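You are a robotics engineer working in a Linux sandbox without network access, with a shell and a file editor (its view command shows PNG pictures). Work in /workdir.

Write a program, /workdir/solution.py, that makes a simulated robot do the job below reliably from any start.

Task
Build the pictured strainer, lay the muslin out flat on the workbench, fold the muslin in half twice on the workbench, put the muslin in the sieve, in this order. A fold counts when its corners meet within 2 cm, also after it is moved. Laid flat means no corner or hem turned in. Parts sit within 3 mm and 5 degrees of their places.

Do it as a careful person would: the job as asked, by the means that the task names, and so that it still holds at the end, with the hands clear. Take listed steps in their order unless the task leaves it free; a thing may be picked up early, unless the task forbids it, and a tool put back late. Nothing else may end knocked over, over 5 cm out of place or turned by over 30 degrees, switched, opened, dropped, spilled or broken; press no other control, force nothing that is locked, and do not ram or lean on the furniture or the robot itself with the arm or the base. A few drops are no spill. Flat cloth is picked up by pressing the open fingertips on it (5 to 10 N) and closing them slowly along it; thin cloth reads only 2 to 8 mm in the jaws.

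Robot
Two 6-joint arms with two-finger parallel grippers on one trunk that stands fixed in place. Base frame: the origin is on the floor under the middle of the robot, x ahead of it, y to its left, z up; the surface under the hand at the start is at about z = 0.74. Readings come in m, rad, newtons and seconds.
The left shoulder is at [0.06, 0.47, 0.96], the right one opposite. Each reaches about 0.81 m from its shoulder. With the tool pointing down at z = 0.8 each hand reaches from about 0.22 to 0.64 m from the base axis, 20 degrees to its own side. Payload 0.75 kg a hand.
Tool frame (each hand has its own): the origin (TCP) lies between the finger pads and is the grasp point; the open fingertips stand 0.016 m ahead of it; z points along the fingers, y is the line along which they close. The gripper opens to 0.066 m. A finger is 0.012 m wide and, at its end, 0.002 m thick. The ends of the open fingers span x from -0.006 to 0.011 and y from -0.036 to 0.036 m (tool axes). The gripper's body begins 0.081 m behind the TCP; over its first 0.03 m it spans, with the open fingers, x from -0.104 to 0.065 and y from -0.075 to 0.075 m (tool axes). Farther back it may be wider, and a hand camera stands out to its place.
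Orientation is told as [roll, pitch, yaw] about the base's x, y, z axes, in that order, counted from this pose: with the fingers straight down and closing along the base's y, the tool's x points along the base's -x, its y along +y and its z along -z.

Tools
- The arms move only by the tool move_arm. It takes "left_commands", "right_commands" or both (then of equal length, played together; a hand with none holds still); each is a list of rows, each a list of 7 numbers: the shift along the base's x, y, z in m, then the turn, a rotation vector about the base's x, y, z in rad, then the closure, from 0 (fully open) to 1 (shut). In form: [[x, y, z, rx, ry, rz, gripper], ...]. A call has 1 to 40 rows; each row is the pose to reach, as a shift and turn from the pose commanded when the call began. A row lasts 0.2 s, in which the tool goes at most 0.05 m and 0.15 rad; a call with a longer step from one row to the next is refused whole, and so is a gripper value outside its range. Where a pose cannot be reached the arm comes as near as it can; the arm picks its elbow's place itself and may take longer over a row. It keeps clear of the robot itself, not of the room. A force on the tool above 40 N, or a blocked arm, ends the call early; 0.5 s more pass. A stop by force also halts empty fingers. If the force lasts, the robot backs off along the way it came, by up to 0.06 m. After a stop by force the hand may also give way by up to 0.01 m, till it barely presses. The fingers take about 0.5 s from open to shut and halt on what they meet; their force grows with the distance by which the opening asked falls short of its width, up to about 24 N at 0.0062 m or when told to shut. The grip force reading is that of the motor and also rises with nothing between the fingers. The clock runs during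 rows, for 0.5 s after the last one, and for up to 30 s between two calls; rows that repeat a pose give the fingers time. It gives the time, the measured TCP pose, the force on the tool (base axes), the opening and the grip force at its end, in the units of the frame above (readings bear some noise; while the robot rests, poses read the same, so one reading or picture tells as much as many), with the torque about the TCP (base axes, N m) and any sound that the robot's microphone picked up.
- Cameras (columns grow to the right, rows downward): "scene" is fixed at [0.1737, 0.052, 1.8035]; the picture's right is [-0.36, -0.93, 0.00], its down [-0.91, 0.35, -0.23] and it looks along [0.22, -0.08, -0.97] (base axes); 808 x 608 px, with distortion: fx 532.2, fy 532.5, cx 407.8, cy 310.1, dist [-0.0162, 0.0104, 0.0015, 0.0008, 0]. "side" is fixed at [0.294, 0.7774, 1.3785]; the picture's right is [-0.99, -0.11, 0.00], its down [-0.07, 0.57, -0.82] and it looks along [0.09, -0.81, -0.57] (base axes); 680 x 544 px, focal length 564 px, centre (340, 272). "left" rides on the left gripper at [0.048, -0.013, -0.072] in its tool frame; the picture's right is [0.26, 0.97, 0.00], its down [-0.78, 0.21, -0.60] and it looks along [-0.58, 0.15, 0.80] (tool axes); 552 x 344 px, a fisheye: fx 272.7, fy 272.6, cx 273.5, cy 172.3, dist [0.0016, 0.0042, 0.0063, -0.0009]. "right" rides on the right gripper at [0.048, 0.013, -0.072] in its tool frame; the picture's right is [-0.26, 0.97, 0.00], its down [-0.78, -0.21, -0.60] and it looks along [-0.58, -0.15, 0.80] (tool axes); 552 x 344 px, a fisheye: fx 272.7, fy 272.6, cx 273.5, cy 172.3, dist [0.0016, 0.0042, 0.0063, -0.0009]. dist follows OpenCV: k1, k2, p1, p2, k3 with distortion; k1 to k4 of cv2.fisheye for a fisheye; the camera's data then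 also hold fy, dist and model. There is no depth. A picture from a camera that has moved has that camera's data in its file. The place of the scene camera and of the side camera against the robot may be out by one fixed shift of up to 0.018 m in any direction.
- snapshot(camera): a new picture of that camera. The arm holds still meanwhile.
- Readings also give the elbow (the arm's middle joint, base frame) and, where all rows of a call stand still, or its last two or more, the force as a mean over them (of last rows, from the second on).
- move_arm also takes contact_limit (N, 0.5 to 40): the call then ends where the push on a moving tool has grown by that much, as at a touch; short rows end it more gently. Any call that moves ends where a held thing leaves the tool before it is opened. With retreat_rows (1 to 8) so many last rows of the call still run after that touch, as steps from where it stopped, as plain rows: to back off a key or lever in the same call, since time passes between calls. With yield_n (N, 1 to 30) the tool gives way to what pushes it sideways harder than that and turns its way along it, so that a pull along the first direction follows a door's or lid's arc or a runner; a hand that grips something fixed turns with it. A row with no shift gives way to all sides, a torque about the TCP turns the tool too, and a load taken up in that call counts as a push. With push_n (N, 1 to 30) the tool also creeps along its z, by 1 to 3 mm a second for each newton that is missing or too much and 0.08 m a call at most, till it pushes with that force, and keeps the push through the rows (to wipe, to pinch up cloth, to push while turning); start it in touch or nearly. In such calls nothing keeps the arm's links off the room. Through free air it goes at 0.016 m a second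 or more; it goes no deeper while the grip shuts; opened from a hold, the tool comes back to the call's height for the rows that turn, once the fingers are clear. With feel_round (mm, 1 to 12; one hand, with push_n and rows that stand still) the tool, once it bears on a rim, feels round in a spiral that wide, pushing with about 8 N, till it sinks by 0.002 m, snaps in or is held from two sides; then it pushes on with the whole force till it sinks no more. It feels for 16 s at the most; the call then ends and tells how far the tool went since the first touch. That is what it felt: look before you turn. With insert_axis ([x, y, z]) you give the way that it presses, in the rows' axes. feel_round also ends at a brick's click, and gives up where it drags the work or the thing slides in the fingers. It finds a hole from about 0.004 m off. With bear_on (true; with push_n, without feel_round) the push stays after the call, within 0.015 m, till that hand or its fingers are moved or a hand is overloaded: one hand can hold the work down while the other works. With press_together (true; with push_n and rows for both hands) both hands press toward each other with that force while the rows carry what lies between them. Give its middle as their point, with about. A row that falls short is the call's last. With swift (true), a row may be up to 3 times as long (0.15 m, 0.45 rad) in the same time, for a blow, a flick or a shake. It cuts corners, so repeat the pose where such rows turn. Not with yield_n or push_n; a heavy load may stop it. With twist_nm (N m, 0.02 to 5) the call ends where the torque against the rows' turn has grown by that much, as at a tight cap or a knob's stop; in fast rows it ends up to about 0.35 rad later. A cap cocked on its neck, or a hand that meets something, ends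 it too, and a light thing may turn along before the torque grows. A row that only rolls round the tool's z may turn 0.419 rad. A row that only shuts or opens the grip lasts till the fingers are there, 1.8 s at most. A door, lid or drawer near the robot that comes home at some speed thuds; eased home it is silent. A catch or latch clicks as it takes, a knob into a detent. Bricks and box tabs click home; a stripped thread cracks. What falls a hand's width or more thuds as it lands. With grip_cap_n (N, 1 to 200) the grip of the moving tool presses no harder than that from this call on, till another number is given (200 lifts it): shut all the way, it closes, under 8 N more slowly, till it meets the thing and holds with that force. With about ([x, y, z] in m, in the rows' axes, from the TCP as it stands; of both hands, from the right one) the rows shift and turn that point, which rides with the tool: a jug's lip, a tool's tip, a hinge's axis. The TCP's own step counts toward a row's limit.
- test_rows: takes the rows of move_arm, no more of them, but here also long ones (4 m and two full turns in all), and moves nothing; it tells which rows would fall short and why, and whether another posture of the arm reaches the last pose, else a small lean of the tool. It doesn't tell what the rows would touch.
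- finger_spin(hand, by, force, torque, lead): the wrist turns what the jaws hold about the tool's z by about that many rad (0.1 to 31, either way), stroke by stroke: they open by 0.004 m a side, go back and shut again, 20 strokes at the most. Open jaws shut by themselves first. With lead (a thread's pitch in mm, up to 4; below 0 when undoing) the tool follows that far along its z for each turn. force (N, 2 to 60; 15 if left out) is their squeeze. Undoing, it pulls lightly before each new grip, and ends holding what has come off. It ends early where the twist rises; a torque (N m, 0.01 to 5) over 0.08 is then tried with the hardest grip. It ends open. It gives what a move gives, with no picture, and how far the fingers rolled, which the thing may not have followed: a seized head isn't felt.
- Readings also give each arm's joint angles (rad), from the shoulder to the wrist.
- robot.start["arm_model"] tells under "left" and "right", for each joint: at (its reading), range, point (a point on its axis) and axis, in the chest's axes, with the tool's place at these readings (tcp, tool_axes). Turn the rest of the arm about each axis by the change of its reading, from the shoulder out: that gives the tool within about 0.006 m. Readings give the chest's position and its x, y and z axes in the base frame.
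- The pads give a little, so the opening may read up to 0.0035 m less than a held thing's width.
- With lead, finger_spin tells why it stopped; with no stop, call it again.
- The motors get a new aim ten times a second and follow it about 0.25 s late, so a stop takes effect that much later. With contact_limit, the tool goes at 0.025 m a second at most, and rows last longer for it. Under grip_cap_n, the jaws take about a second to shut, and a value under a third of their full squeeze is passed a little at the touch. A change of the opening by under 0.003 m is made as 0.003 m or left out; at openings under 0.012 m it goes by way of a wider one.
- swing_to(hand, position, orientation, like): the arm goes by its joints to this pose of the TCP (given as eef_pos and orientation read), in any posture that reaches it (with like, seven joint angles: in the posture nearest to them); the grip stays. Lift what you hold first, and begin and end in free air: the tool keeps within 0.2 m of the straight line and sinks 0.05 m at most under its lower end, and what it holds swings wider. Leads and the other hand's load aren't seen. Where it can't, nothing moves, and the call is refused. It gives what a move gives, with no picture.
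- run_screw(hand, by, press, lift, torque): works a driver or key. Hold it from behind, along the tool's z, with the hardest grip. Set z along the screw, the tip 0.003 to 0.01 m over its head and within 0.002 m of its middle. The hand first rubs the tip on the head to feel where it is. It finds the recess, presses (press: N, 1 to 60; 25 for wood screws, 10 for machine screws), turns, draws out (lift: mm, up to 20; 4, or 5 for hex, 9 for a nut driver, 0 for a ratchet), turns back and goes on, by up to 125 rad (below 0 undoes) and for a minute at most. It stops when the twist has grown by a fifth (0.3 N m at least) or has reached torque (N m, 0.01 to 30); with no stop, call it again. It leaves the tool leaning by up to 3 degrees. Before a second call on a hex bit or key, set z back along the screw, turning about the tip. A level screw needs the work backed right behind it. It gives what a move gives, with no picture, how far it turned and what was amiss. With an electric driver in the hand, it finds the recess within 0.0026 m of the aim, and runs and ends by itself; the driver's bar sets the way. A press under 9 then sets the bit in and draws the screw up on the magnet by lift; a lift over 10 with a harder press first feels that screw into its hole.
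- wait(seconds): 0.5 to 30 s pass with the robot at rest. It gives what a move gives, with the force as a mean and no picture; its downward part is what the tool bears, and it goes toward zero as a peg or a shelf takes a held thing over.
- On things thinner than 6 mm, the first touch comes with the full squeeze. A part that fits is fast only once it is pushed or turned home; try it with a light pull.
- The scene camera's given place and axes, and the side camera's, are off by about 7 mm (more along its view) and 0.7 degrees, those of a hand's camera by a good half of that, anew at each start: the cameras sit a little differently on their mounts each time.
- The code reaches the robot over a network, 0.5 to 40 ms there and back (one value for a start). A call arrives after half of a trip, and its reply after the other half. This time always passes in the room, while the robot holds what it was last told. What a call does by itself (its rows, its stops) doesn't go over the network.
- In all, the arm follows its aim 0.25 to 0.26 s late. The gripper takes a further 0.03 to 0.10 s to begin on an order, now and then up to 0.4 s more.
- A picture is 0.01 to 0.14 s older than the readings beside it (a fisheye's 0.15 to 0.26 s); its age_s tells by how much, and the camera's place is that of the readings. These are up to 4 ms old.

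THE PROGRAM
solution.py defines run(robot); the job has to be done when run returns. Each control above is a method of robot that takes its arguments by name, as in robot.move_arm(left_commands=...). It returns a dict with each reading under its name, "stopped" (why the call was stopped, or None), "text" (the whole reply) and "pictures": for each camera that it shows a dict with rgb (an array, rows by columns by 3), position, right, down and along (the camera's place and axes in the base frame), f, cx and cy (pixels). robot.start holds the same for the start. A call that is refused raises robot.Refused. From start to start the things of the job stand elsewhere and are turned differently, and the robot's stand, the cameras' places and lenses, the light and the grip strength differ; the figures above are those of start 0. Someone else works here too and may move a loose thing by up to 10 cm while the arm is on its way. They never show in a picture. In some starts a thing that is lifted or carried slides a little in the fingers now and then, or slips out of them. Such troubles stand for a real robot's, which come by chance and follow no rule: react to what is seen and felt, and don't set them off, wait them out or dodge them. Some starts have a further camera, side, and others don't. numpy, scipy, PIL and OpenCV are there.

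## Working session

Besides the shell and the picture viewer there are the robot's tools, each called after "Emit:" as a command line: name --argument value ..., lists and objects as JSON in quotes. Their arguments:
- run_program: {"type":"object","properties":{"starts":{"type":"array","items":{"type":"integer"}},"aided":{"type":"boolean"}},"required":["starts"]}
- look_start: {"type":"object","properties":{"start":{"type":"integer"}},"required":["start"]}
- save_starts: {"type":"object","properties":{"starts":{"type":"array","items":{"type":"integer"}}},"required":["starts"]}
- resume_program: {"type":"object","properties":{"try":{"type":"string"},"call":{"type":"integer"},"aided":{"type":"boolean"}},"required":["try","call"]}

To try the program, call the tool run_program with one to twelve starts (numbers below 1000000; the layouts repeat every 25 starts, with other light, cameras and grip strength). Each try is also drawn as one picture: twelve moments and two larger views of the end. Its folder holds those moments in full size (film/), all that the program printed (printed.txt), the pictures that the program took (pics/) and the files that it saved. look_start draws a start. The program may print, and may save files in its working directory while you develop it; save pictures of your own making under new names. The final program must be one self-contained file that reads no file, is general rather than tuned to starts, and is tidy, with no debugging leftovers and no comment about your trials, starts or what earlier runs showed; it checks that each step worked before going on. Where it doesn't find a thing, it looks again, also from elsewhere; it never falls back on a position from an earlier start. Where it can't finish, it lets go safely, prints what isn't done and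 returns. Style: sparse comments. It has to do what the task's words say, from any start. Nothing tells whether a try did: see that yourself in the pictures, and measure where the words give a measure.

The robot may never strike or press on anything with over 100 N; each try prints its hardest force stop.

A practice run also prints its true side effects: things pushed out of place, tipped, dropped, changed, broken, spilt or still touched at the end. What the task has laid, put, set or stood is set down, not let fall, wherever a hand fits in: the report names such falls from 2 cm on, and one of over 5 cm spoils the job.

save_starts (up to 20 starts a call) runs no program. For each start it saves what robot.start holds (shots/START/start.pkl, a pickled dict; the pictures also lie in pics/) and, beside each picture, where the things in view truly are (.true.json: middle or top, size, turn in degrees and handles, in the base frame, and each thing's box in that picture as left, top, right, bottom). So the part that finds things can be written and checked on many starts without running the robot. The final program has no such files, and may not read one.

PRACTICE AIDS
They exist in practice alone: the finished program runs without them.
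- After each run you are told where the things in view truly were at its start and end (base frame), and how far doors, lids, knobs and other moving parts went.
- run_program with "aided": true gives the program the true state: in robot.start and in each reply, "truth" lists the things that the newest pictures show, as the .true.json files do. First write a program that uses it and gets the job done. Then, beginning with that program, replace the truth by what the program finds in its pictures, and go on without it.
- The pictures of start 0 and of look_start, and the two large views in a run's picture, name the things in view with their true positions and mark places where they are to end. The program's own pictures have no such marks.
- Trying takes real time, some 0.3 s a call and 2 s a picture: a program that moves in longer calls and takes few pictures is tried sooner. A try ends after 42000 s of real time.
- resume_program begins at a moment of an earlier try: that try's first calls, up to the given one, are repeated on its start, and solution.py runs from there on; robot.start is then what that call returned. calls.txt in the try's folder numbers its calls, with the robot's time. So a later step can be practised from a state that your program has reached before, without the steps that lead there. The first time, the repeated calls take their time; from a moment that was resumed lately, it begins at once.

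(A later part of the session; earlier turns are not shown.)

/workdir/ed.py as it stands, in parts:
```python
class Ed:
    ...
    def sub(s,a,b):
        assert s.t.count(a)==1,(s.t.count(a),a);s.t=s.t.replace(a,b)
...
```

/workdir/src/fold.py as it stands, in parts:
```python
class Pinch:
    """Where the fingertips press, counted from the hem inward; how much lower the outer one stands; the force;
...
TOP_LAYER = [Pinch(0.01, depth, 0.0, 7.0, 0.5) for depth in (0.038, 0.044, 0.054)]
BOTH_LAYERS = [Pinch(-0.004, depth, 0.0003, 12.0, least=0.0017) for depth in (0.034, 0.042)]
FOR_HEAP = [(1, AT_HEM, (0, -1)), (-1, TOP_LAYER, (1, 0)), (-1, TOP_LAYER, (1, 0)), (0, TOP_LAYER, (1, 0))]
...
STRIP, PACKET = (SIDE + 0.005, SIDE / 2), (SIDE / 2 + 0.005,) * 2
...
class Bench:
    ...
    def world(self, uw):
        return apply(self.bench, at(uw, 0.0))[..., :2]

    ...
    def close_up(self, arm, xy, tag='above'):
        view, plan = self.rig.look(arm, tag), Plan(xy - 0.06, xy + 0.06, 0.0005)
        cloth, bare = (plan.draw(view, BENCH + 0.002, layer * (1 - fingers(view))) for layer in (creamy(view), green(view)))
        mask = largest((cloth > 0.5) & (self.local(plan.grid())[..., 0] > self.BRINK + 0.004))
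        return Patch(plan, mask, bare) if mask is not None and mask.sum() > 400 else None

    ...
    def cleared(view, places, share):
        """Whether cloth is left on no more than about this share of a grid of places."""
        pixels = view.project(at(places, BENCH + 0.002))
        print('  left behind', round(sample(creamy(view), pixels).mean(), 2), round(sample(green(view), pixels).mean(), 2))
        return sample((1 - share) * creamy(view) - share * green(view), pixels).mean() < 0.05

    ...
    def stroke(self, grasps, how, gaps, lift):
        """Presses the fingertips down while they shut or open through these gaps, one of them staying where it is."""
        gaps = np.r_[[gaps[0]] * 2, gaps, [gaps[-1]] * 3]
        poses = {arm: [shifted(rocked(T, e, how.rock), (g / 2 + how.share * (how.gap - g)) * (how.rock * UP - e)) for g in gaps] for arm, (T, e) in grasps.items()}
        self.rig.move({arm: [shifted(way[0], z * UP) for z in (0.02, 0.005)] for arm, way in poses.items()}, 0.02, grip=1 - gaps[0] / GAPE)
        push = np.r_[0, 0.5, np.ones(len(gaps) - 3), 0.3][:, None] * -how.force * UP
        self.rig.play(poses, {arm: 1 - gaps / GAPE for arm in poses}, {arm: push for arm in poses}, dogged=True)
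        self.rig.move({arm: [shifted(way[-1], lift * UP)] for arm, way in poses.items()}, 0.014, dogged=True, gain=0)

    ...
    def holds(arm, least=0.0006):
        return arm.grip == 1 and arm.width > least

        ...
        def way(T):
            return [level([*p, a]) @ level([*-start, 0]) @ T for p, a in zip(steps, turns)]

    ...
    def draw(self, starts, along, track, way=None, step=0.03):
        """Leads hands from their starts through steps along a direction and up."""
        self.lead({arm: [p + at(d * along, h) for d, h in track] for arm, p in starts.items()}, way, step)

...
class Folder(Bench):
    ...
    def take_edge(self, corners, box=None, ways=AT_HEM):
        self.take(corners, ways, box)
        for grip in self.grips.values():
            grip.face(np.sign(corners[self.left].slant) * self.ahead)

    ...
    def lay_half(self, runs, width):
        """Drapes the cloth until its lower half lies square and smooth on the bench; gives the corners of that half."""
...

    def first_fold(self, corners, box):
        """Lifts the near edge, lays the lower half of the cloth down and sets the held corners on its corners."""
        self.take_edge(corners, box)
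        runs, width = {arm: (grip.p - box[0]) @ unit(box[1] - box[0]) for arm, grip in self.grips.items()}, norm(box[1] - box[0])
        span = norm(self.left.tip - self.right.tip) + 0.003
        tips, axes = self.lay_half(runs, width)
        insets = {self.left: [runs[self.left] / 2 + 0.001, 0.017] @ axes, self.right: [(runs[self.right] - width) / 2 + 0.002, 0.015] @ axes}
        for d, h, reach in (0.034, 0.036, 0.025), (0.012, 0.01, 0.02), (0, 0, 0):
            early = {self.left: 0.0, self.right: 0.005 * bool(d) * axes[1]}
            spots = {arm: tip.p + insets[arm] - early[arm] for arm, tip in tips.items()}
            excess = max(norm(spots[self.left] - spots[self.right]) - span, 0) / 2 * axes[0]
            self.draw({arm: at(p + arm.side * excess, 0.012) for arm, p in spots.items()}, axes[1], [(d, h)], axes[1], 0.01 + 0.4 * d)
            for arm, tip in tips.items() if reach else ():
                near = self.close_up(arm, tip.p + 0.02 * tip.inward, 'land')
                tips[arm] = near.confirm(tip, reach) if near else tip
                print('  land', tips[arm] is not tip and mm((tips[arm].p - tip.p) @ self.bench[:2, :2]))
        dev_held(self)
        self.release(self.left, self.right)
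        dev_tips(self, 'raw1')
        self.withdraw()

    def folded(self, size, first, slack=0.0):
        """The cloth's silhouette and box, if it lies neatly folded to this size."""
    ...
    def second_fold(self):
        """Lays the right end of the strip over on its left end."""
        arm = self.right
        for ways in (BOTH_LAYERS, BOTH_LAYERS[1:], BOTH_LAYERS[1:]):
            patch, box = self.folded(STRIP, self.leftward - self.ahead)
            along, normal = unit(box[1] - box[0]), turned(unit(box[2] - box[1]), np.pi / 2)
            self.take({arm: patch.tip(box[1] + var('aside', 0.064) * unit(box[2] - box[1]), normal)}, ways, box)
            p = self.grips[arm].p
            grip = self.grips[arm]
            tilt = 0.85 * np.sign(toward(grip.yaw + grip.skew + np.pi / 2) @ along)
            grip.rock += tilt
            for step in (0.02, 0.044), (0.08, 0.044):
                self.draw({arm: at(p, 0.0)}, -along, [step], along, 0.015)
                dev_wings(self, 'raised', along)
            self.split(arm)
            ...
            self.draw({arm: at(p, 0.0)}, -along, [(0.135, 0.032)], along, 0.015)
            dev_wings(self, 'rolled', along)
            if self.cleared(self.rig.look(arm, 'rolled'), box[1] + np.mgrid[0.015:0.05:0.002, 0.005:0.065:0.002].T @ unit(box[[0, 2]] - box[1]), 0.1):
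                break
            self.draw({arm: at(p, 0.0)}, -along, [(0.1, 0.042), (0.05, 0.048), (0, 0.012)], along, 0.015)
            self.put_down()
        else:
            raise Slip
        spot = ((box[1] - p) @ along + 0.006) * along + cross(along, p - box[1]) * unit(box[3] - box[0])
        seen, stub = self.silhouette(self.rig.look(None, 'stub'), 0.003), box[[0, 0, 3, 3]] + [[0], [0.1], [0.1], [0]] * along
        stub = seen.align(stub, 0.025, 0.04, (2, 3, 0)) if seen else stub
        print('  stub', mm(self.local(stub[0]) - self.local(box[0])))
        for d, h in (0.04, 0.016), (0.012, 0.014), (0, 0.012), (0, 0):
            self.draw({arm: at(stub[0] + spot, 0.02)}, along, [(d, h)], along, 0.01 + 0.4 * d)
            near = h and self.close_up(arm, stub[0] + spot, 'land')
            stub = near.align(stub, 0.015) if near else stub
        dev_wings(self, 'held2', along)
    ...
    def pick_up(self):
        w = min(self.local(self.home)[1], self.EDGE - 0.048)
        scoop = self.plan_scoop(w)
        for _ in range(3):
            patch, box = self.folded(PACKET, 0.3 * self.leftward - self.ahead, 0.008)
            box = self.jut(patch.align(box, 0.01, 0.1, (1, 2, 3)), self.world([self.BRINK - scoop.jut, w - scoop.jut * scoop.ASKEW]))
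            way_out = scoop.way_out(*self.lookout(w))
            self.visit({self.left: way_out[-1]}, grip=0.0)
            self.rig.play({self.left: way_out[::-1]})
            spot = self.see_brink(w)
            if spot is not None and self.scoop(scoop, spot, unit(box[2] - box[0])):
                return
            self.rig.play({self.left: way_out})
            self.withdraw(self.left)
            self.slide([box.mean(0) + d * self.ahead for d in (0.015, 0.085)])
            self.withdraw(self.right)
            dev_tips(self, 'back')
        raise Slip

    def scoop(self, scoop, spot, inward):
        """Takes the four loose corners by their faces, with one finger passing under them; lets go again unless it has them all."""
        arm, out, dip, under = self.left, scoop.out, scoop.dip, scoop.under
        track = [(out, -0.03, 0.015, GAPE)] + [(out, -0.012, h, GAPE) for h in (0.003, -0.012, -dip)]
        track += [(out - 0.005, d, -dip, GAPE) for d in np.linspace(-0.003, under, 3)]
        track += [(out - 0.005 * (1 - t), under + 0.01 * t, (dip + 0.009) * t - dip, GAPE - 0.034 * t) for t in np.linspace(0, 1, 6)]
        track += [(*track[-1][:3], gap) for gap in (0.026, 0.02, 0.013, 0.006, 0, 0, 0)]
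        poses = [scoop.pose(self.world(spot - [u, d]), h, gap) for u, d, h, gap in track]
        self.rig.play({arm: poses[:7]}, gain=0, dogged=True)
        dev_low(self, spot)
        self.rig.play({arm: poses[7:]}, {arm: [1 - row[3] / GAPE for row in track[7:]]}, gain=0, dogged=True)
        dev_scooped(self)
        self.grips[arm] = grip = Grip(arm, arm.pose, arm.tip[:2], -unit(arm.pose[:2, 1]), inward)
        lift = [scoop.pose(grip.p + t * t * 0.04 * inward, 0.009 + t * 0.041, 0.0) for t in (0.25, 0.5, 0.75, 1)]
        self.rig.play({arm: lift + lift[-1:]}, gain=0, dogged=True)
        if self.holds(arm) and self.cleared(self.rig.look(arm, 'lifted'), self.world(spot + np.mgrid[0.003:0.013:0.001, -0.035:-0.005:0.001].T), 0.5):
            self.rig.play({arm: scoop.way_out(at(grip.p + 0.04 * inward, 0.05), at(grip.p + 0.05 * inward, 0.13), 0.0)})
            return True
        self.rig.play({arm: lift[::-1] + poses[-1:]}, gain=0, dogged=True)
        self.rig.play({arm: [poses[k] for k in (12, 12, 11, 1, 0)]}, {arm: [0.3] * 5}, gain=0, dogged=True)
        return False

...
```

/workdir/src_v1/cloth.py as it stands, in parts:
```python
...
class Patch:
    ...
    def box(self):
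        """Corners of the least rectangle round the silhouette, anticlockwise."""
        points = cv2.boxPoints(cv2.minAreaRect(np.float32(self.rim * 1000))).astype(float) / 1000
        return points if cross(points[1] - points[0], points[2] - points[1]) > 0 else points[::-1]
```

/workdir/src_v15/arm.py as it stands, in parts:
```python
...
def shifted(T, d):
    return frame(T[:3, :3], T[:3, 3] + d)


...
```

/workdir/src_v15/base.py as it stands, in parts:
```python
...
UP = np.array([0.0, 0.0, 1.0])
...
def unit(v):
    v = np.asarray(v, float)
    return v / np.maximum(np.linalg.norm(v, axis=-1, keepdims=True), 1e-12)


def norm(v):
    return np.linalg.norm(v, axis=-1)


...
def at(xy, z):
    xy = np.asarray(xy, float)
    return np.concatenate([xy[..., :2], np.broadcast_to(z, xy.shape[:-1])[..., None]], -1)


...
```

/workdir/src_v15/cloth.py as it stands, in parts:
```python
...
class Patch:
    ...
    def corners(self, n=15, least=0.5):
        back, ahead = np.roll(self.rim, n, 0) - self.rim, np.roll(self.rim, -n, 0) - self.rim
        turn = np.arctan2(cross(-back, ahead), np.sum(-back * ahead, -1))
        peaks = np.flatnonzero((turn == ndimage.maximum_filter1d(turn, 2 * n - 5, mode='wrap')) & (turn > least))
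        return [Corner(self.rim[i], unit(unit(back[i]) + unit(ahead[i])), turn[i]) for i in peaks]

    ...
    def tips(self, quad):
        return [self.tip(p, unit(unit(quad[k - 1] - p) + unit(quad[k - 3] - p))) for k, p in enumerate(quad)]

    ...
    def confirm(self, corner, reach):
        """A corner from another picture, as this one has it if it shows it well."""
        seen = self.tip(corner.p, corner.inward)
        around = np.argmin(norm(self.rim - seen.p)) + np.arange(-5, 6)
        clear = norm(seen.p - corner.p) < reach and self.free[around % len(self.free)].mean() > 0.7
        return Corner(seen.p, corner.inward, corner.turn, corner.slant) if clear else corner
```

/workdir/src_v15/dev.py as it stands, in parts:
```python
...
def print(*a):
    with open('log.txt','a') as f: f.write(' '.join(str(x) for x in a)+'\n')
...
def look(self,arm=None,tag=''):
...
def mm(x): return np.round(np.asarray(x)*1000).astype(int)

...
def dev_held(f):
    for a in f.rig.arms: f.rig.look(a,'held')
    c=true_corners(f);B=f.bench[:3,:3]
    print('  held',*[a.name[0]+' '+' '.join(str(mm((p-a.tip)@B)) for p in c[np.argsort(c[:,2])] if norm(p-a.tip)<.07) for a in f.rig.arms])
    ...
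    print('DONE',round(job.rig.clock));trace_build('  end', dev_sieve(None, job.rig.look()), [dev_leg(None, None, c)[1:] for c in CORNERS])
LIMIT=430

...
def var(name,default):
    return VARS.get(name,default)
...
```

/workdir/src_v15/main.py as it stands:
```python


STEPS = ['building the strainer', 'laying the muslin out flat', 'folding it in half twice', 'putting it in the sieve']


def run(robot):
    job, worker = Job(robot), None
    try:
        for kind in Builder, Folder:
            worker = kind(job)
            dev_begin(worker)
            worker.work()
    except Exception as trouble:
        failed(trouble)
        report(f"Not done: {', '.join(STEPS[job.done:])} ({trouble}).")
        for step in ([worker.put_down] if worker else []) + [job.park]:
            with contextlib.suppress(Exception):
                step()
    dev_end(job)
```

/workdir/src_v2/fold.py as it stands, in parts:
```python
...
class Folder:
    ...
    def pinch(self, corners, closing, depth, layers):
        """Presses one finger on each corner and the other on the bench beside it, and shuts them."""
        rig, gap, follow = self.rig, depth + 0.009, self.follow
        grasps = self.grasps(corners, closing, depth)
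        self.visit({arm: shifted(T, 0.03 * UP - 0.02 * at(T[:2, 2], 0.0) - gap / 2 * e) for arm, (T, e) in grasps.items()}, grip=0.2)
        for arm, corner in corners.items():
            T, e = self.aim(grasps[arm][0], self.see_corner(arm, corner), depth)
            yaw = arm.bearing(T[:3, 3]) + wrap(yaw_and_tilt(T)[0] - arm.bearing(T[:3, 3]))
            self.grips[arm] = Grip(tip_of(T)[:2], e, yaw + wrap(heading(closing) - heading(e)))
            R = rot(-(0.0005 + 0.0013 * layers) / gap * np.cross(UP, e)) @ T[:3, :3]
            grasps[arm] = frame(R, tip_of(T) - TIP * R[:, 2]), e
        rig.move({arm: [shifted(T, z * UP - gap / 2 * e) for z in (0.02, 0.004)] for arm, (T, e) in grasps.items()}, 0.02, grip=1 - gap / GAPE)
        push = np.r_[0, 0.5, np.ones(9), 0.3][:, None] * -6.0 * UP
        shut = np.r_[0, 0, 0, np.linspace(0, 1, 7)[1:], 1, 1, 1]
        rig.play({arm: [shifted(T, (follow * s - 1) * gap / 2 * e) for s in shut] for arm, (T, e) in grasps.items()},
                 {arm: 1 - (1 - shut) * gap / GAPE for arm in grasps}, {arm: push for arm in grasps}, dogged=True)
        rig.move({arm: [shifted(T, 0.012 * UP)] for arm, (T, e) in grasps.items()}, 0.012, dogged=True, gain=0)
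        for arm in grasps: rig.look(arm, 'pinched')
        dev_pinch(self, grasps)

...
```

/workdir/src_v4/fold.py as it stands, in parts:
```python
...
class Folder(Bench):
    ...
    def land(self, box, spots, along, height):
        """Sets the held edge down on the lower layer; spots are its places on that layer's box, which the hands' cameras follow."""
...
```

Emit:
resume_program --try "079_start104" --call 70 --aided true

```text
start 104: the program ran to its end; ended at 157 s after 36 calls; force stops 1, the hardest at 41 N; side effects: none; picture: runs/081_start104/film.png
truly, at the start (base frame, m): bamboo leg middle [0.324, 0.265, 0.81], turned 93.0 degrees; bamboo leg middle [0.327, 0.205, 0.81], turned 93.0 degrees; bamboo leg middle [0.33, 0.145, 0.81], turned 93.0 degrees; bamboo leg middle [0.333, 0.086, 0.81], turned 93.0 degrees; sieve middle [0.48, 0.363, 0.772], turned -87.0 degrees; muslin middle [0.525, -0.177, 0.761], its own corners [[0.617, -0.199, 0.753], [0.577, -0.119, 0.74], [0.462, -0.1, 0.741], [0.528, -0.247, 0.741]], 23% lying open; workbench top [0.613, -0.136, 0.74], turned 93.0 degrees; sieve top [0.48, 0.363, 0.772], turned 93.0 degrees; drip stand middle [0.491, 0.123, 0.771], turned -87.0 degrees; parts board middle [0.451, 0.241, 0.75], turned -87.0 degrees; leaflet middle [0.779, 0.214, 0.873], turned -76.0 degrees
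truly, at the end (base frame, m): bamboo leg middle [0.324, 0.265, 0.81], turned 93.0 degrees; bamboo leg middle [0.327, 0.205, 0.81], turned 93.0 degrees; bamboo leg middle [0.33, 0.145, 0.81], turned 93.0 degrees; bamboo leg middle [0.333, 0.086, 0.81], turned 93.0 degrees; sieve middle [0.48, 0.363, 0.772], turned -87.0 degrees; muslin middle [0.381, -0.209, 0.744], its own corners [[0.335, -0.341, 0.741], [0.319, -0.079, 0.743], [0.321, -0.08, 0.743], [0.322, -0.336, 0.753]], 46% lying open; workbench top [0.613, -0.136, 0.74], turned 93.0 degrees; sieve top [0.48, 0.363, 0.772], turned 93.0 degrees; basket middle [0.412, -0.516, 0.765], turned -87.0 degrees; parts board middle [0.451, 0.241, 0.75], turned -87.0 degrees; steel platter middle [0.587, -0.508, 0.752], turned -87.0 degrees; drip stand middle [0.491, 0.123, 0.771], turned -87.0 degrees; small balance middle [0.534, -0.726, 0.772], turned -87.0 degrees; yellow key middle [0.459, -0.779, 0.773], slid to -0.0 (shut 0.0, open 0.002)
truly, parts that move: yellow key slides from 0 (shut) to 2 (open) mm: -0 at the start, -0 to -0 on the way, -0 at the end
```

Emit:
resume_program --try "079_start104" --call 70 --aided true

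```text
start 104: the program ran to its end; ended at 157 s after 35 calls; force stops 0; side effects: none; picture: runs/082_start104/film.png
truly, at the start (base frame, m): bamboo leg middle [0.324, 0.265, 0.81], turned 93.0 degrees; bamboo leg middle [0.327, 0.205, 0.81], turned 93.0 degrees; bamboo leg middle [0.33, 0.145, 0.81], turned 93.0 degrees; bamboo leg middle [0.333, 0.086, 0.81], turned 93.0 degrees; sieve middle [0.48, 0.363, 0.772], turned -87.0 degrees; muslin middle [0.525, -0.177, 0.761], its own corners [[0.617, -0.199, 0.753], [0.577, -0.119, 0.74], [0.462, -0.1, 0.741], [0.528, -0.247, 0.741]], 23% lying open; workbench top [0.613, -0.136, 0.74], turned 93.0 degrees; sieve top [0.48, 0.363, 0.772], turned 93.0 degrees; drip stand middle [0.491, 0.123, 0.771], turned -87.0 degrees; parts board middle [0.451, 0.241, 0.75], turned -87.0 degrees; leaflet middle [0.779, 0.214, 0.873], turned -76.0 degrees
truly, at the end (base frame, m): bamboo leg middle [0.324, 0.265, 0.81], turned 93.0 degrees; bamboo leg middle [0.327, 0.205, 0.81], turned 93.0 degrees; bamboo leg middle [0.33, 0.145, 0.81], turned 93.0 degrees; bamboo leg middle [0.333, 0.086, 0.81], turned 93.0 degrees; sieve middle [0.48, 0.363, 0.772], turned -87.0 degrees; muslin middle [0.38, -0.205, 0.743], its own corners [[0.321, -0.345, 0.741], [0.313, -0.075, 0.743], [0.325, -0.071, 0.744], [0.326, -0.339, 0.744]], 50% lying open; workbench top [0.613, -0.136, 0.74], turned 93.0 degrees; sieve top [0.48, 0.363, 0.772], turned 93.0 degrees; basket middle [0.412, -0.516, 0.765], turned -87.0 degrees; parts board middle [0.451, 0.241, 0.75], turned -87.0 degrees; steel platter middle [0.587, -0.508, 0.752], turned -87.0 degrees; drip stand middle [0.491, 0.123, 0.771], turned -87.0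 degrees; small balance middle [0.534, -0.726, 0.772], turned -87.0 degrees; yellow key middle [0.459, -0.779, 0.773], slid to -0.0 (shut 0.0, open 0.002)
truly, parts that move: yellow key slides from 0 (shut) to 2 (open) mm: -0 at the start, -0 to -0 on the way, -0 at the end
```

```bash
cd /workdir; cat runs/08[12]*/log.txt
```

```text
Pinch(-0.004,0.036,0.002,12.0)
FOLD1 124 L [ 6 -3] R [-3  5] z [3 2 5 1] # 1
   STOP 129.5 pressed<probe<_run_code<_run in row 2 (right hand): the force on the tool
shut 5.8 z 1.7 2.0 d 29.9 35.7 # 4
up 2.2 z 12.6 12.7 d 32.8 35.0 # 5
high 2.2 z 46.7 46.8 d 73.7 75.9 # 6
[-20  68] [-21  65]
shut 4.8 z 1.6 1.8 d 27.3 32.1 # 10
up 3.2 z 15.4 15.5 d 33.4 36.6 # 11
high 3.2 z 50.1 50.2 d 72.9 76.1 # 12
[-25  65] [-30  61]
Pinch(-0.004,0.036,-0.0012,12.0)
FOLD1 124 L [ 6 -3] R [-3  5] z [3 2 5 1] # 1
shut 7.7 z 2.4 2.2 d 28.6 36.3 # 4
   STOP 132.4 probe<_run_code<_run_module_ in row 2 (right hand): the held thing left t
up 1.9 z 15.1 15.1 d 34.6 36.5 # 5
high 1.9 z 46.8 46.7 d 73.6 75.5 # 6
[-17  69] [-75   1]
shut 5.8 z 2.5 2.2 d 27.3 33.1 # 10
up 1.9 z 16.4 16.3 d 35.0 36.9 # 11
high 1.9 z 49.6 49.6 d 74.5 76.4 # 12
[-27  61] [-78   3]
```

```bash
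cd /workdir && cat > e1.py <<'E'
from ed import *
with Ed('fold.py') as e:
    e.sub("[Pinch(-0.004, depth, 0.0003, 12.0, least=0.0017) for depth in (0.034, 0.042)]","[Pinch(-0.005, depth, lower, 11.0, least=0.0017) for depth, lower in ((0.035, 0.0016), (0.041, 0.0026))]")
    e.sub("var('aside', 0.064)","0.066")
    e.sub("gaps = np.r_[[gaps[0]] * 2, gaps, [gaps[-1]] * 3]","gaps = np.r_[[gaps[0]] * 4, gaps, [gaps[-1]] * 3]")
    e.sub("for z in (0.02, 0.005)]","for z in (0.02, 0.004)]")
    e.sub("push = np.r_[0, 0.5, np.ones(len(gaps) - 3), 0.3]","poses = {arm: [shifted(way[0], 0.002 * UP), *way[1:]] for arm, way in poses.items()}\n        push = np.r_[0, 0, 0.2, 0.55, np.ones(len(gaps) - 5), 0.3]")
    e.span("    def first_fold(self, corners, box):","        dev_held(self)",'''    def land(self, tips, axes, insets, span, early):
        """Brings the hands down near the lower half's corners, watching them; gives how far each was dragged along on the way."""
        seen = []
        for d, h in (0.03, 0.036), (0.011, 0.01), (0, 0):
            spots = {arm: tip.p + insets[arm] @ axes - early[arm] * (d / 0.03) ** 0.5 * axes[1] for arm, tip in tips.items()}
            excess = max(norm(spots[self.left] - spots[self.right]) - span, 0) / 2 * axes[0]
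            self.draw({arm: at(p + arm.side * excess, 0.012) for arm, p in spots.items()}, axes[1], [(d, h)], axes[1], 0.01 + 0.4 * d)
            for arm, tip in tips.items():
                near = self.close_up(arm, tip.p + 0.02 * tip.inward, 'land' if d else 'held')
                tips[arm] = near.confirm(tip, 0.02 + d / 6) if near else tip
            seen.append([tip.p @ axes[1] for tip in tips.values()])
        print('  land', *mm(np.diff(seen, axis=0)).T)
        return dict(zip(tips, np.subtract(seen[0], seen[-1])))

    def first_fold(self, corners, box):
        """Lifts the near edge, lays the lower half of the cloth down and sets the held corners on its corners."""
        self.take_edge(corners, box)
        runs, width = {arm: (grip.p - box[0]) @ unit(box[1] - box[0]) for arm, grip in self.grips.items()}, norm(box[1] - box[0])
        insets = {self.left: [runs[self.left] / 2 - 0.001, 0.018], self.right: [(runs[self.right] - width) / 2 + 0.001, 0.015]}
        span, early = norm(self.left.tip - self.right.tip) + 0.004, {self.left: 0.0, self.right: 0.005}
        for _ in range(3):
            dragged = [arm for arm, d in self.land(*self.lay_half(runs, width), insets, span, early).items() if d > 0.011]
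            if not dragged:
                break
            early.update({arm: early[arm] + 0.007 for arm in dragged})
''')
    e.sub("(box[1] - p) @ along + 0.006)","(box[1] - p) @ along + 0.007)")
    e.sub("        for _ in range(3):\n            patch, box = self.folded(PACKET","        for thickest in 0.0055, 0.007, 0.01, 0.01:\n            patch, box = self.folded(PACKET")
    e.sub("self.scoop(scoop, spot, unit(box[2] - box[0])):","self.scoop(scoop, spot, unit(box[2] - box[0]), thickest):")
    e.sub('''def scoop(self, scoop, spot, inward):
        """Takes the four loose corners by their faces, with one finger passing under them; lets go again unless it has them all."""''','''def scoop(self, scoop, spot, inward, thickest):
        """Takes the four loose corners by their faces, with one finger passing under them; lets go again if they are missed or bunched."""''')
    e.sub("if self.holds(arm) and self.cleared(self.rig.look(arm, 'lifted'), self.world(spot + np.mgrid[0.003:0.013:0.001, -0.035:-0.005:0.001].T), 0.5):",
          "beneath = self.world(spot + np.mgrid[0.003:0.013:0.001, -0.035:-0.005:0.001].T)\n        if self.holds(arm) and arm.width < thickest and self.cleared(self.rig.look(arm, 'lifted'), beneath, 0.5):")
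with Ed('dev.py') as e:
    e.sub("    for a in f.rig.arms: f.rig.look(a,'held')\n","")
    e.sub("LIMIT=430","LIMIT=520")
E
python3 e1.py; grep -n -A6 "early.update" src/fold.py; ./mk.sh src/dev.py src/main.py && timeout 550 python3 smoke.py 077_start62 | tail -3
sed -n 1,215p src/build.py
```

```text
556:            early.update({arm: early[arm] + 0.007 for arm in dragged})
557-        dev_held(self)
558-        self.release(self.left, self.right)
559-        dev_tips(self, 'raw1')
560-        self.withdraw()
561-
562-    def folded(self, size, first, slack=0.0):
built strainer state spread slide slide pinch stretch hang state iron slide slide state wipe state turn slide moved slide moved slide moved state pinch half land held RAW1 folded pinch raised raised split rolled left stub held2 RAW2 slide slide COMB shade shade WIPED slide FOLD2 stance folded slide jutted slide jutted brink low scooped left UP DOWN END in DONE


RACK = [(-0.126, w) for w in (-0.15, -0.09, -0.03, 0.03)]
SEAT = BOARD + 0.111
DEPTH = SOCKET_TOP - SOCKET_FLOOR
CORNERS = ((1, -1), (1, 1), (-1, -1), (-1, 1))
GRIP = 0.049
LEVEL = [0.01, 0.01, 0.0015, 0.006, 0.006, 0.05]
RING = Outline.join([circle(DEPTH * UP, 0.0111, RISE, 48), circle(DEPTH * UP, 0.0168, STEP, 48)])


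def leaning(p, yaw, lean):
    return frame(spin(2, yaw) @ spin(1, -lean) @ DOWN, p)


def strain_at(arm, T, rise):
    """How awkward it is for an arm to work at a pose and above it: stretched out, or with its wrist nearly straight."""
    cost = 0.0
    for P in (T, shifted(T, rise * UP)):
        q = arm.ik(P)
        if not arm.reaches(P, 0.03) or q[4] < 0.33:
            return np.inf
        cost = max(cost, 0.7 * (0.95 - q[2]), 0.5 * (0.6 - q[4]))
    return cost


def plumb(T, p):
    """T stood upright at p by the least turn."""
    axis = np.cross(T[:3, 2], UP)
    return frame(rot(unit(axis) * np.arcsin(min(norm(axis), 1))) @ T[:3, :3], p)


def turned_like(T, other):
    """The same square, by whole quarter turns nearest to another."""
    return T @ quarter(round(heading((inv(T) @ other)[:, 0]) / (np.pi / 2)))


def sieve_hull(T):
    return apply(T, np.vstack([square(SIEVE, z, STEP).points for z in (0, SIEVE_TALL)]))


class Builder:
    def __init__(self, job):
        self.job, self.rig = job, job.rig
        self.planted, self.racked, self.taken = [], list(RACK), {}

    def slot(self, place):
        return apply(self.job.board, [*place, 0])

    def socket(self, corner):
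        return apply(self.job.stand, [corner[0] * SOCKET, corner[1] * SOCKET, SOCKET_FLOOR])

    def behind_legs(self, view, hidden):
        for corner in self.planted:
            cover(view, leg_hull(frame(np.eye(3), self.socket(corner))), hidden)
        return hidden

    def see_held_leg(self, view, arm, held):
        """The leg's pose in the hand, where it may have slid or pivoted about the closing line."""
        across = unit(np.cross([0, 1, 0], held[:3, 2]))
        leg = arm.pose @ frame(np.column_stack([across, np.cross(held[:3, 2], across), held[:3, 2]]), held[:3, 3])
        fits = []
        for shift, slide, pivot in ((0.002, 0.007, 0.04), (0.007, 0.025, 0.3)):
            fits.append(fit_leg(view, leg, inv(held)[2, 3], (shift, min(shift, 0.004)), slide, (0.04, pivot)))
            if fits[0][1] > 0.8:
                break
        leg, seen = fits[0] if fits[-1][1] < fits[0][1] + 0.1 else fits[-1]
        return inv(arm.pose) @ leg, seen

    def see_ring(self, view, floor, hidden, span):
        ring, seen = settle_on(view, RING, frame(np.eye(3), floor), [0.003] * 2 + [1e-5] * 4, [(span, 0.0005)] * 2 + [FIXED] * 4, hidden, (3, 2))
        return ring[:3, 3], seen

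    def see_socket(self, view, corner, hidden, span):
        """Where the hand's camera has a socket's floor, or None."""
        middle = [corner[0] * SOCKET, corner[1] * SOCKET, SOCKET_FLOOR]
        pivot = frame(np.eye(3), middle)
        grid = [(span, 0.0015), (span, 0.0015), FIXED, FIXED, FIXED, (4 * span, 0.012)]
        both = Outline.join([STAND_EDGES.moved(inv(pivot)), RING])
        rough, share = settle_on(view, both, self.job.stand @ pivot, [0.01, 0.01, 0.0005, 0.003, 0.003, 0.05], grid, self.behind_legs(view, hidden))
        floor, seen = self.see_ring(view, rough[:3, 3], hidden, 0.0015)
        trace_build('  socket', view.number, round(share, 2), round(seen, 2), (rough[:3, 3] - self.socket(corner)) * 1000)
        if share + seen < 0.8:
            return None
        self.job.stand = level(flat(rough @ inv(pivot)), BOARD)
        return floor if seen > 0.4 else rough[:3, 3]

    def things(self, but=None):
        """Points on the legs that stand about."""
        feet = [self.socket(c) for c in self.planted] + [self.slot(p) for p in self.racked if p != but]
        return np.reshape([p + z * UP for p in feet for z in (0.04, 0.06, 0.08, 0.1, 0.115)], (-1, 3))

    def best_yaw(self, arm, foot, lean, things):
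        """Cost and yaw of the best way to have a leaning hand round a leg that stands at a place."""
        ways = [(np.inf, 0.0)]
        for aside in np.arange(-1.0, 1.01, 0.2):
            T = leaning(foot + GRIP * UP, arm.bearing(foot) + aside, lean)
            cost = strain_at(arm, T, 0.09)
            if np.isfinite(cost):
                room = min(clearance(shifted(T, z * UP), things) for z in (0, 0.02))
                ways.append((cost + 0.2 * abs(aside) + 30 * max(0.02 - room, 0), arm.bearing(foot) + aside))
        return min(ways)

    def plan_leg(self, corner):
        """Arm, place in the rack, lean and yaw for taking a leg to a socket."""
        ways = []
        for arm in self.rig.arms:
            for lean in np.arange(0.1, 0.8, 0.06):
                cost = self.best_yaw(arm, self.socket(corner), lean, self.things())[0] + 0.5 * lean + 2 * max(lean - 0.45, 0)
                for place in self.racked * bool(np.isfinite(cost)):
                    more, yaw = self.best_yaw(arm, self.slot(place), lean, self.things(place))
                    ways.append((cost + 0.5 * more, arm, place, lean, yaw))
        best = min(ways, key=lambda way: way[0], default=[np.inf])
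        if not np.isfinite(best[0]):
            raise Failure('no leg is in reach for one of the sockets')
        trace_build('corner', corner, best[1].name, round(best[3], 2), self.rig.clock, best[0])
        return best[1:]

    def clear_off(self, arm, width=0.046):
        self.rig.jaws({arm: width})
        self.rig.go(arm, shifted(arm.pose, max(BOARD + LEG + 0.03 - arm.p[2], 0.01) * UP))

    def take_leg(self, arm, foot, yaw, lean):
        """Grips a standing leg and lifts it; gives its pose in the hand."""
        rig, leg = self.rig, frame(rotz(yaw), foot)
        above = leaning(foot + (LEG + 0.03) * UP, yaw, lean)
        rig.go(arm, shifted(arm.pose, max(above[2, 3] - arm.p[2], 0) * UP), above, step=0.048, grip=0.35)
        for span in (0.012, 0.004):
            view = rig.look(arm)
            leg, seen = fit_leg(view, leg, 0.0, (span, span), 0.004, (0.0, 0.0), 0.012)
            if seen < 0.6:
                askew = fit_leg(view, frame(rotz(yaw), foot), 0.006, (0.004, 0.004), 0.004, (0.24, 0.24), 0.012)
                leg, seen = askew if askew[1] > seen + 0.08 else (leg, seen)
            trace_build('  leg seen', round(seen, 2), (leg[:3, 3] - foot) * 1000)
            if seen < 0.45:
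                return None
            grasp = leaning(at(apply(leg, GRIP * UP), foot[2] + GRIP), yaw, lean)
            if apart(arm.pose, grasp)[0] > 0.002:
                rig.go(arm, shifted(grasp, max(arm.p[2] - grasp[2, 3], 0) * UP), grasp, step=0.025)
        rig.jaws({arm: 0}, 3)
        if not 0.014 < arm.width < 0.022:
            return None
        held, self.taken[arm] = inv(arm.pose) @ leg, arm.pose
        held = nudge([0, 0, 0, np.arctan(held[1, 2] / held[2, 2]), 0, 0]) @ held
        held[1, 3] = 0
        rig.go(arm, shifted(arm.pose, 0.025 * UP), step=0.012)
        return held

    def survey_socket(self, arm, held, corner, lean):
        """Holds the leg over or beside its socket, where the hand's camera sees the ring; gives the socket's floor."""
        rig, floor = self.rig, self.socket(corner)
        cost, yaw = self.best_yaw(arm, floor, lean, self.things())
        if not np.isfinite(cost):
            return None
        view = rig.look(arm)
        hidden = cover(view, leg_hull(arm.pose @ held), fingers(view))
        over = plumb(level([0, 0, yaw - yaw_and_tilt(arm.pose)[0]]) @ arm.pose @ held, floor + 0.052 * UP) @ inv(held)

        def merit(T):
            pixels = view.project(apply(arm.pose @ inv(T), RING.points + floor))
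            return np.mean(view.inside(pixels, 8) & (sample(hidden, pixels[None])[0] == 0)) - 4 * apart(T, over)[0]

        spots = [shifted(over, rotz(yaw) @ [a, b, 0]) for a in np.arange(-0.03, 0.021, 0.01) for b in np.arange(-0.03, 0.031, 0.01)]
        spot = max((T for T in spots if arm.reaches(T, 0.02) and gap_to(T, self.things()) > 0.014), key=merit, default=over)
        path = np.linspace((arm.pose @ held)[:3, 3], (spot @ held)[:3, 3], 30)
        crowded = norm((path[:, None] - self.things())[..., :2]).min(initial=1.0) < 0.045
        lifted = shifted(arm.pose, max(BOARD + (LEG + 0.025 if crowded else 0.065) - path[0, 2], 0) * UP)
        rig.go(arm, lifted, shifted(spot, ((lifted - spot)[2, 3] if crowded else 0.008) * UP), spot)
        view = rig.look(arm)
        return self.see_socket(view, corner, cover(view, leg_hull(arm.pose @ held), fingers(view)), 0.012)

    def align_leg(self, arm, held, floor, aside):
        """Brings the held leg plumb over a socket, with an offset; gives its pose in the hand and the pose it is to have."""
        leg = plumb(arm.pose @ held, floor)
        self.rig.go(arm, *(shifted(leg, z * UP) @ inv(held) for z in (0.052, DEPTH + 0.016)), step=0.02)
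        for k in range(7):
            view = self.rig.look(arm)
            held, seen = self.see_held_leg(view, arm, held)
            if arm.width < 0.014 or seen < 0.4:
                return None
            now = arm.pose @ held
            ring, sure = self.see_ring(view, floor, cover(view, leg_hull(now), fingers(view)), 0.005)
            floor = ring if sure > 0.45 else floor
            leg, off = plumb(now, floor + aside), now[:3, 3] - floor - aside
            trace_build('  hover', view.number, round(seen, 2), round(sure, 2), 'off', off * 1000, 'held', held[:3, 3] * 1000, 'tilt', np.degrees(now[:2, 2]), dev_leg(self, view, CORNERS[len(self.planted)]))
            if k == 6 or (norm(off[:2]) < 0.0006 + 0.0001 * k and DEPTH + 0.002 < off[2] < DEPTH + 0.013 and norm(now[:2, 2]) < 0.02):
                return held, leg
            self.rig.ease_down(arm, shifted(leg, (DEPTH + 0.007) * UP) @ inv(held))

    def sink_leg(self, arm, held, leg):
        """Works the held leg down with a light, circling push, since a hard one wedges it; gives how high its foot stays."""
        def height():
            return (arm.pose @ held - leg)[2, 3]

        for _ in range(4):
            top = height()
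            radius = np.array([-0.004, 0.002] if top > DEPTH - 0.006 else [-0.002, 0.001])
            helix = [[*toward(0.9 * k) * radius * min(0.5 + k / 10, 1, 14 - k), max(top - 0.002 - 0.0005 * k, 0)] for k in range(15)]
            self.rig.play({arm: [shifted(leg, rotz(arm.bearing(arm.p)) @ d) @ inv(held) for d in helix]}, forces={arm: [-1.5 * UP] * 15})
            held = self.see_held_leg(self.rig.look(arm), arm, held)[0]
            trace_build('  felt', (arm.pose @ held - leg)[:3, 3] * 1000)
            if height() < 0.006 or top - height() < 0.002:
                break
        return height()

    def wedged(self, arm, held, floor):
        """Whether the socket hangs on the held leg, with its floor at this place in the hand."""
        view = self.rig.look(arm)
        return self.see_ring(view, apply(arm.pose, floor), cover(view, leg_hull(arm.pose @ held), fingers(view)), 0.005)[1] > 0.65

    def insert_leg(self, arm, held, corner, lean):
        """Gets the held leg's foot into a socket; gives the pose that it is to have and its height above that, or None if it is lost."""
        leg = lowest = None
        for aside in (0.0, 0.0, 0.0015, -0.0015, 0.0, 0.003, -0.003, 0.0):
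            floor = self.survey_socket(arm, held, corner, lean)
```

```bash
cd /workdir && ls && cat mk.sh && wc -l src/{base,edges,arm,reach,parts,calib,cloth,job,build,fold,main,dev}.py && grep -n "AT_HEM" src/fold.py
```

```text
__pycache__
bak_src.tgz
big.pkl
bl.sh
cl.sh
corners.npy
crops.py
devlib.py
e1.py
e2.py
ed.py
eg.sh
f2.sh
fake.py
fakestrip.py
first.py
fl.sh
flib.py
hands.py
heaps.pkl
last.sh
lastof.py
lg.sh
m3.sh
mk.sh
mock.py
mock2.py
mock3.py
mock3_all.py
mock3_one.py
mock3_stages.py
mock3_stages_old.py
pics
pv.py
queue.txt
raw.py
rl.sh
runs
sheet.py
shots
show.py
smoke.py
smokeb.py
solution.py
src
src_v1
src_v10
src_v11
src_v12
src_v13
src_v14
src_v15
src_v2
src_v3
src_v4
src_v5
src_v6
src_v7
src_v8
src_v9
st.py
start0
states
strip.py
t7.py
t80.py
t81.py
t82.py
t83.py
t84.py
t85.py
t86.py
t87.py
t88.py
t89.py
t90.py
t91.py
t92.py
t93.py
t94.py
tags.py
tr.py
v
vv.py
zv.py
#!/bin/bash
cd /workdir; cat src/base.py src/edges.py src/arm.py src/reach.py src/parts.py src/calib.py $(ls src/cloth.py 2>/dev/null) src/job.py $(ls src/build.py src/fold.py 2>/dev/null) "$@" > solution.py; python3 -m py_compile solution.py
   166 src/base.py
   177 src/edges.py
   308 src/arm.py
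   171 src/reach.py
   192 src/parts.py
   129 src/calib.py
   154 src/cloth.py
    54 src/job.py
   446 src/build.py
   798 src/fold.py
    19 src/main.py
   182 src/dev.py
  2796 total
12:AT_HEM = [Pinch(-0.006, 0.024, 0.0006), Pinch(-0.007, 0.028, 0.0013), Pinch(-0.009, 0.038, 0.002)]
15:FOR_HEAP = [(1, AT_HEM, (0, -1)), (-1, TOP_LAYER, (1, 0)), (-1, TOP_LAYER, (1, 0)), (0, TOP_LAYER, (1, 0))]
216:    def can_pinch(self, corners, how=AT_HEM[0]):
332:    def take_edge(self, corners, box=None, ways=AT_HEM):
509:            return self.spread(1, AT_HEM)
```

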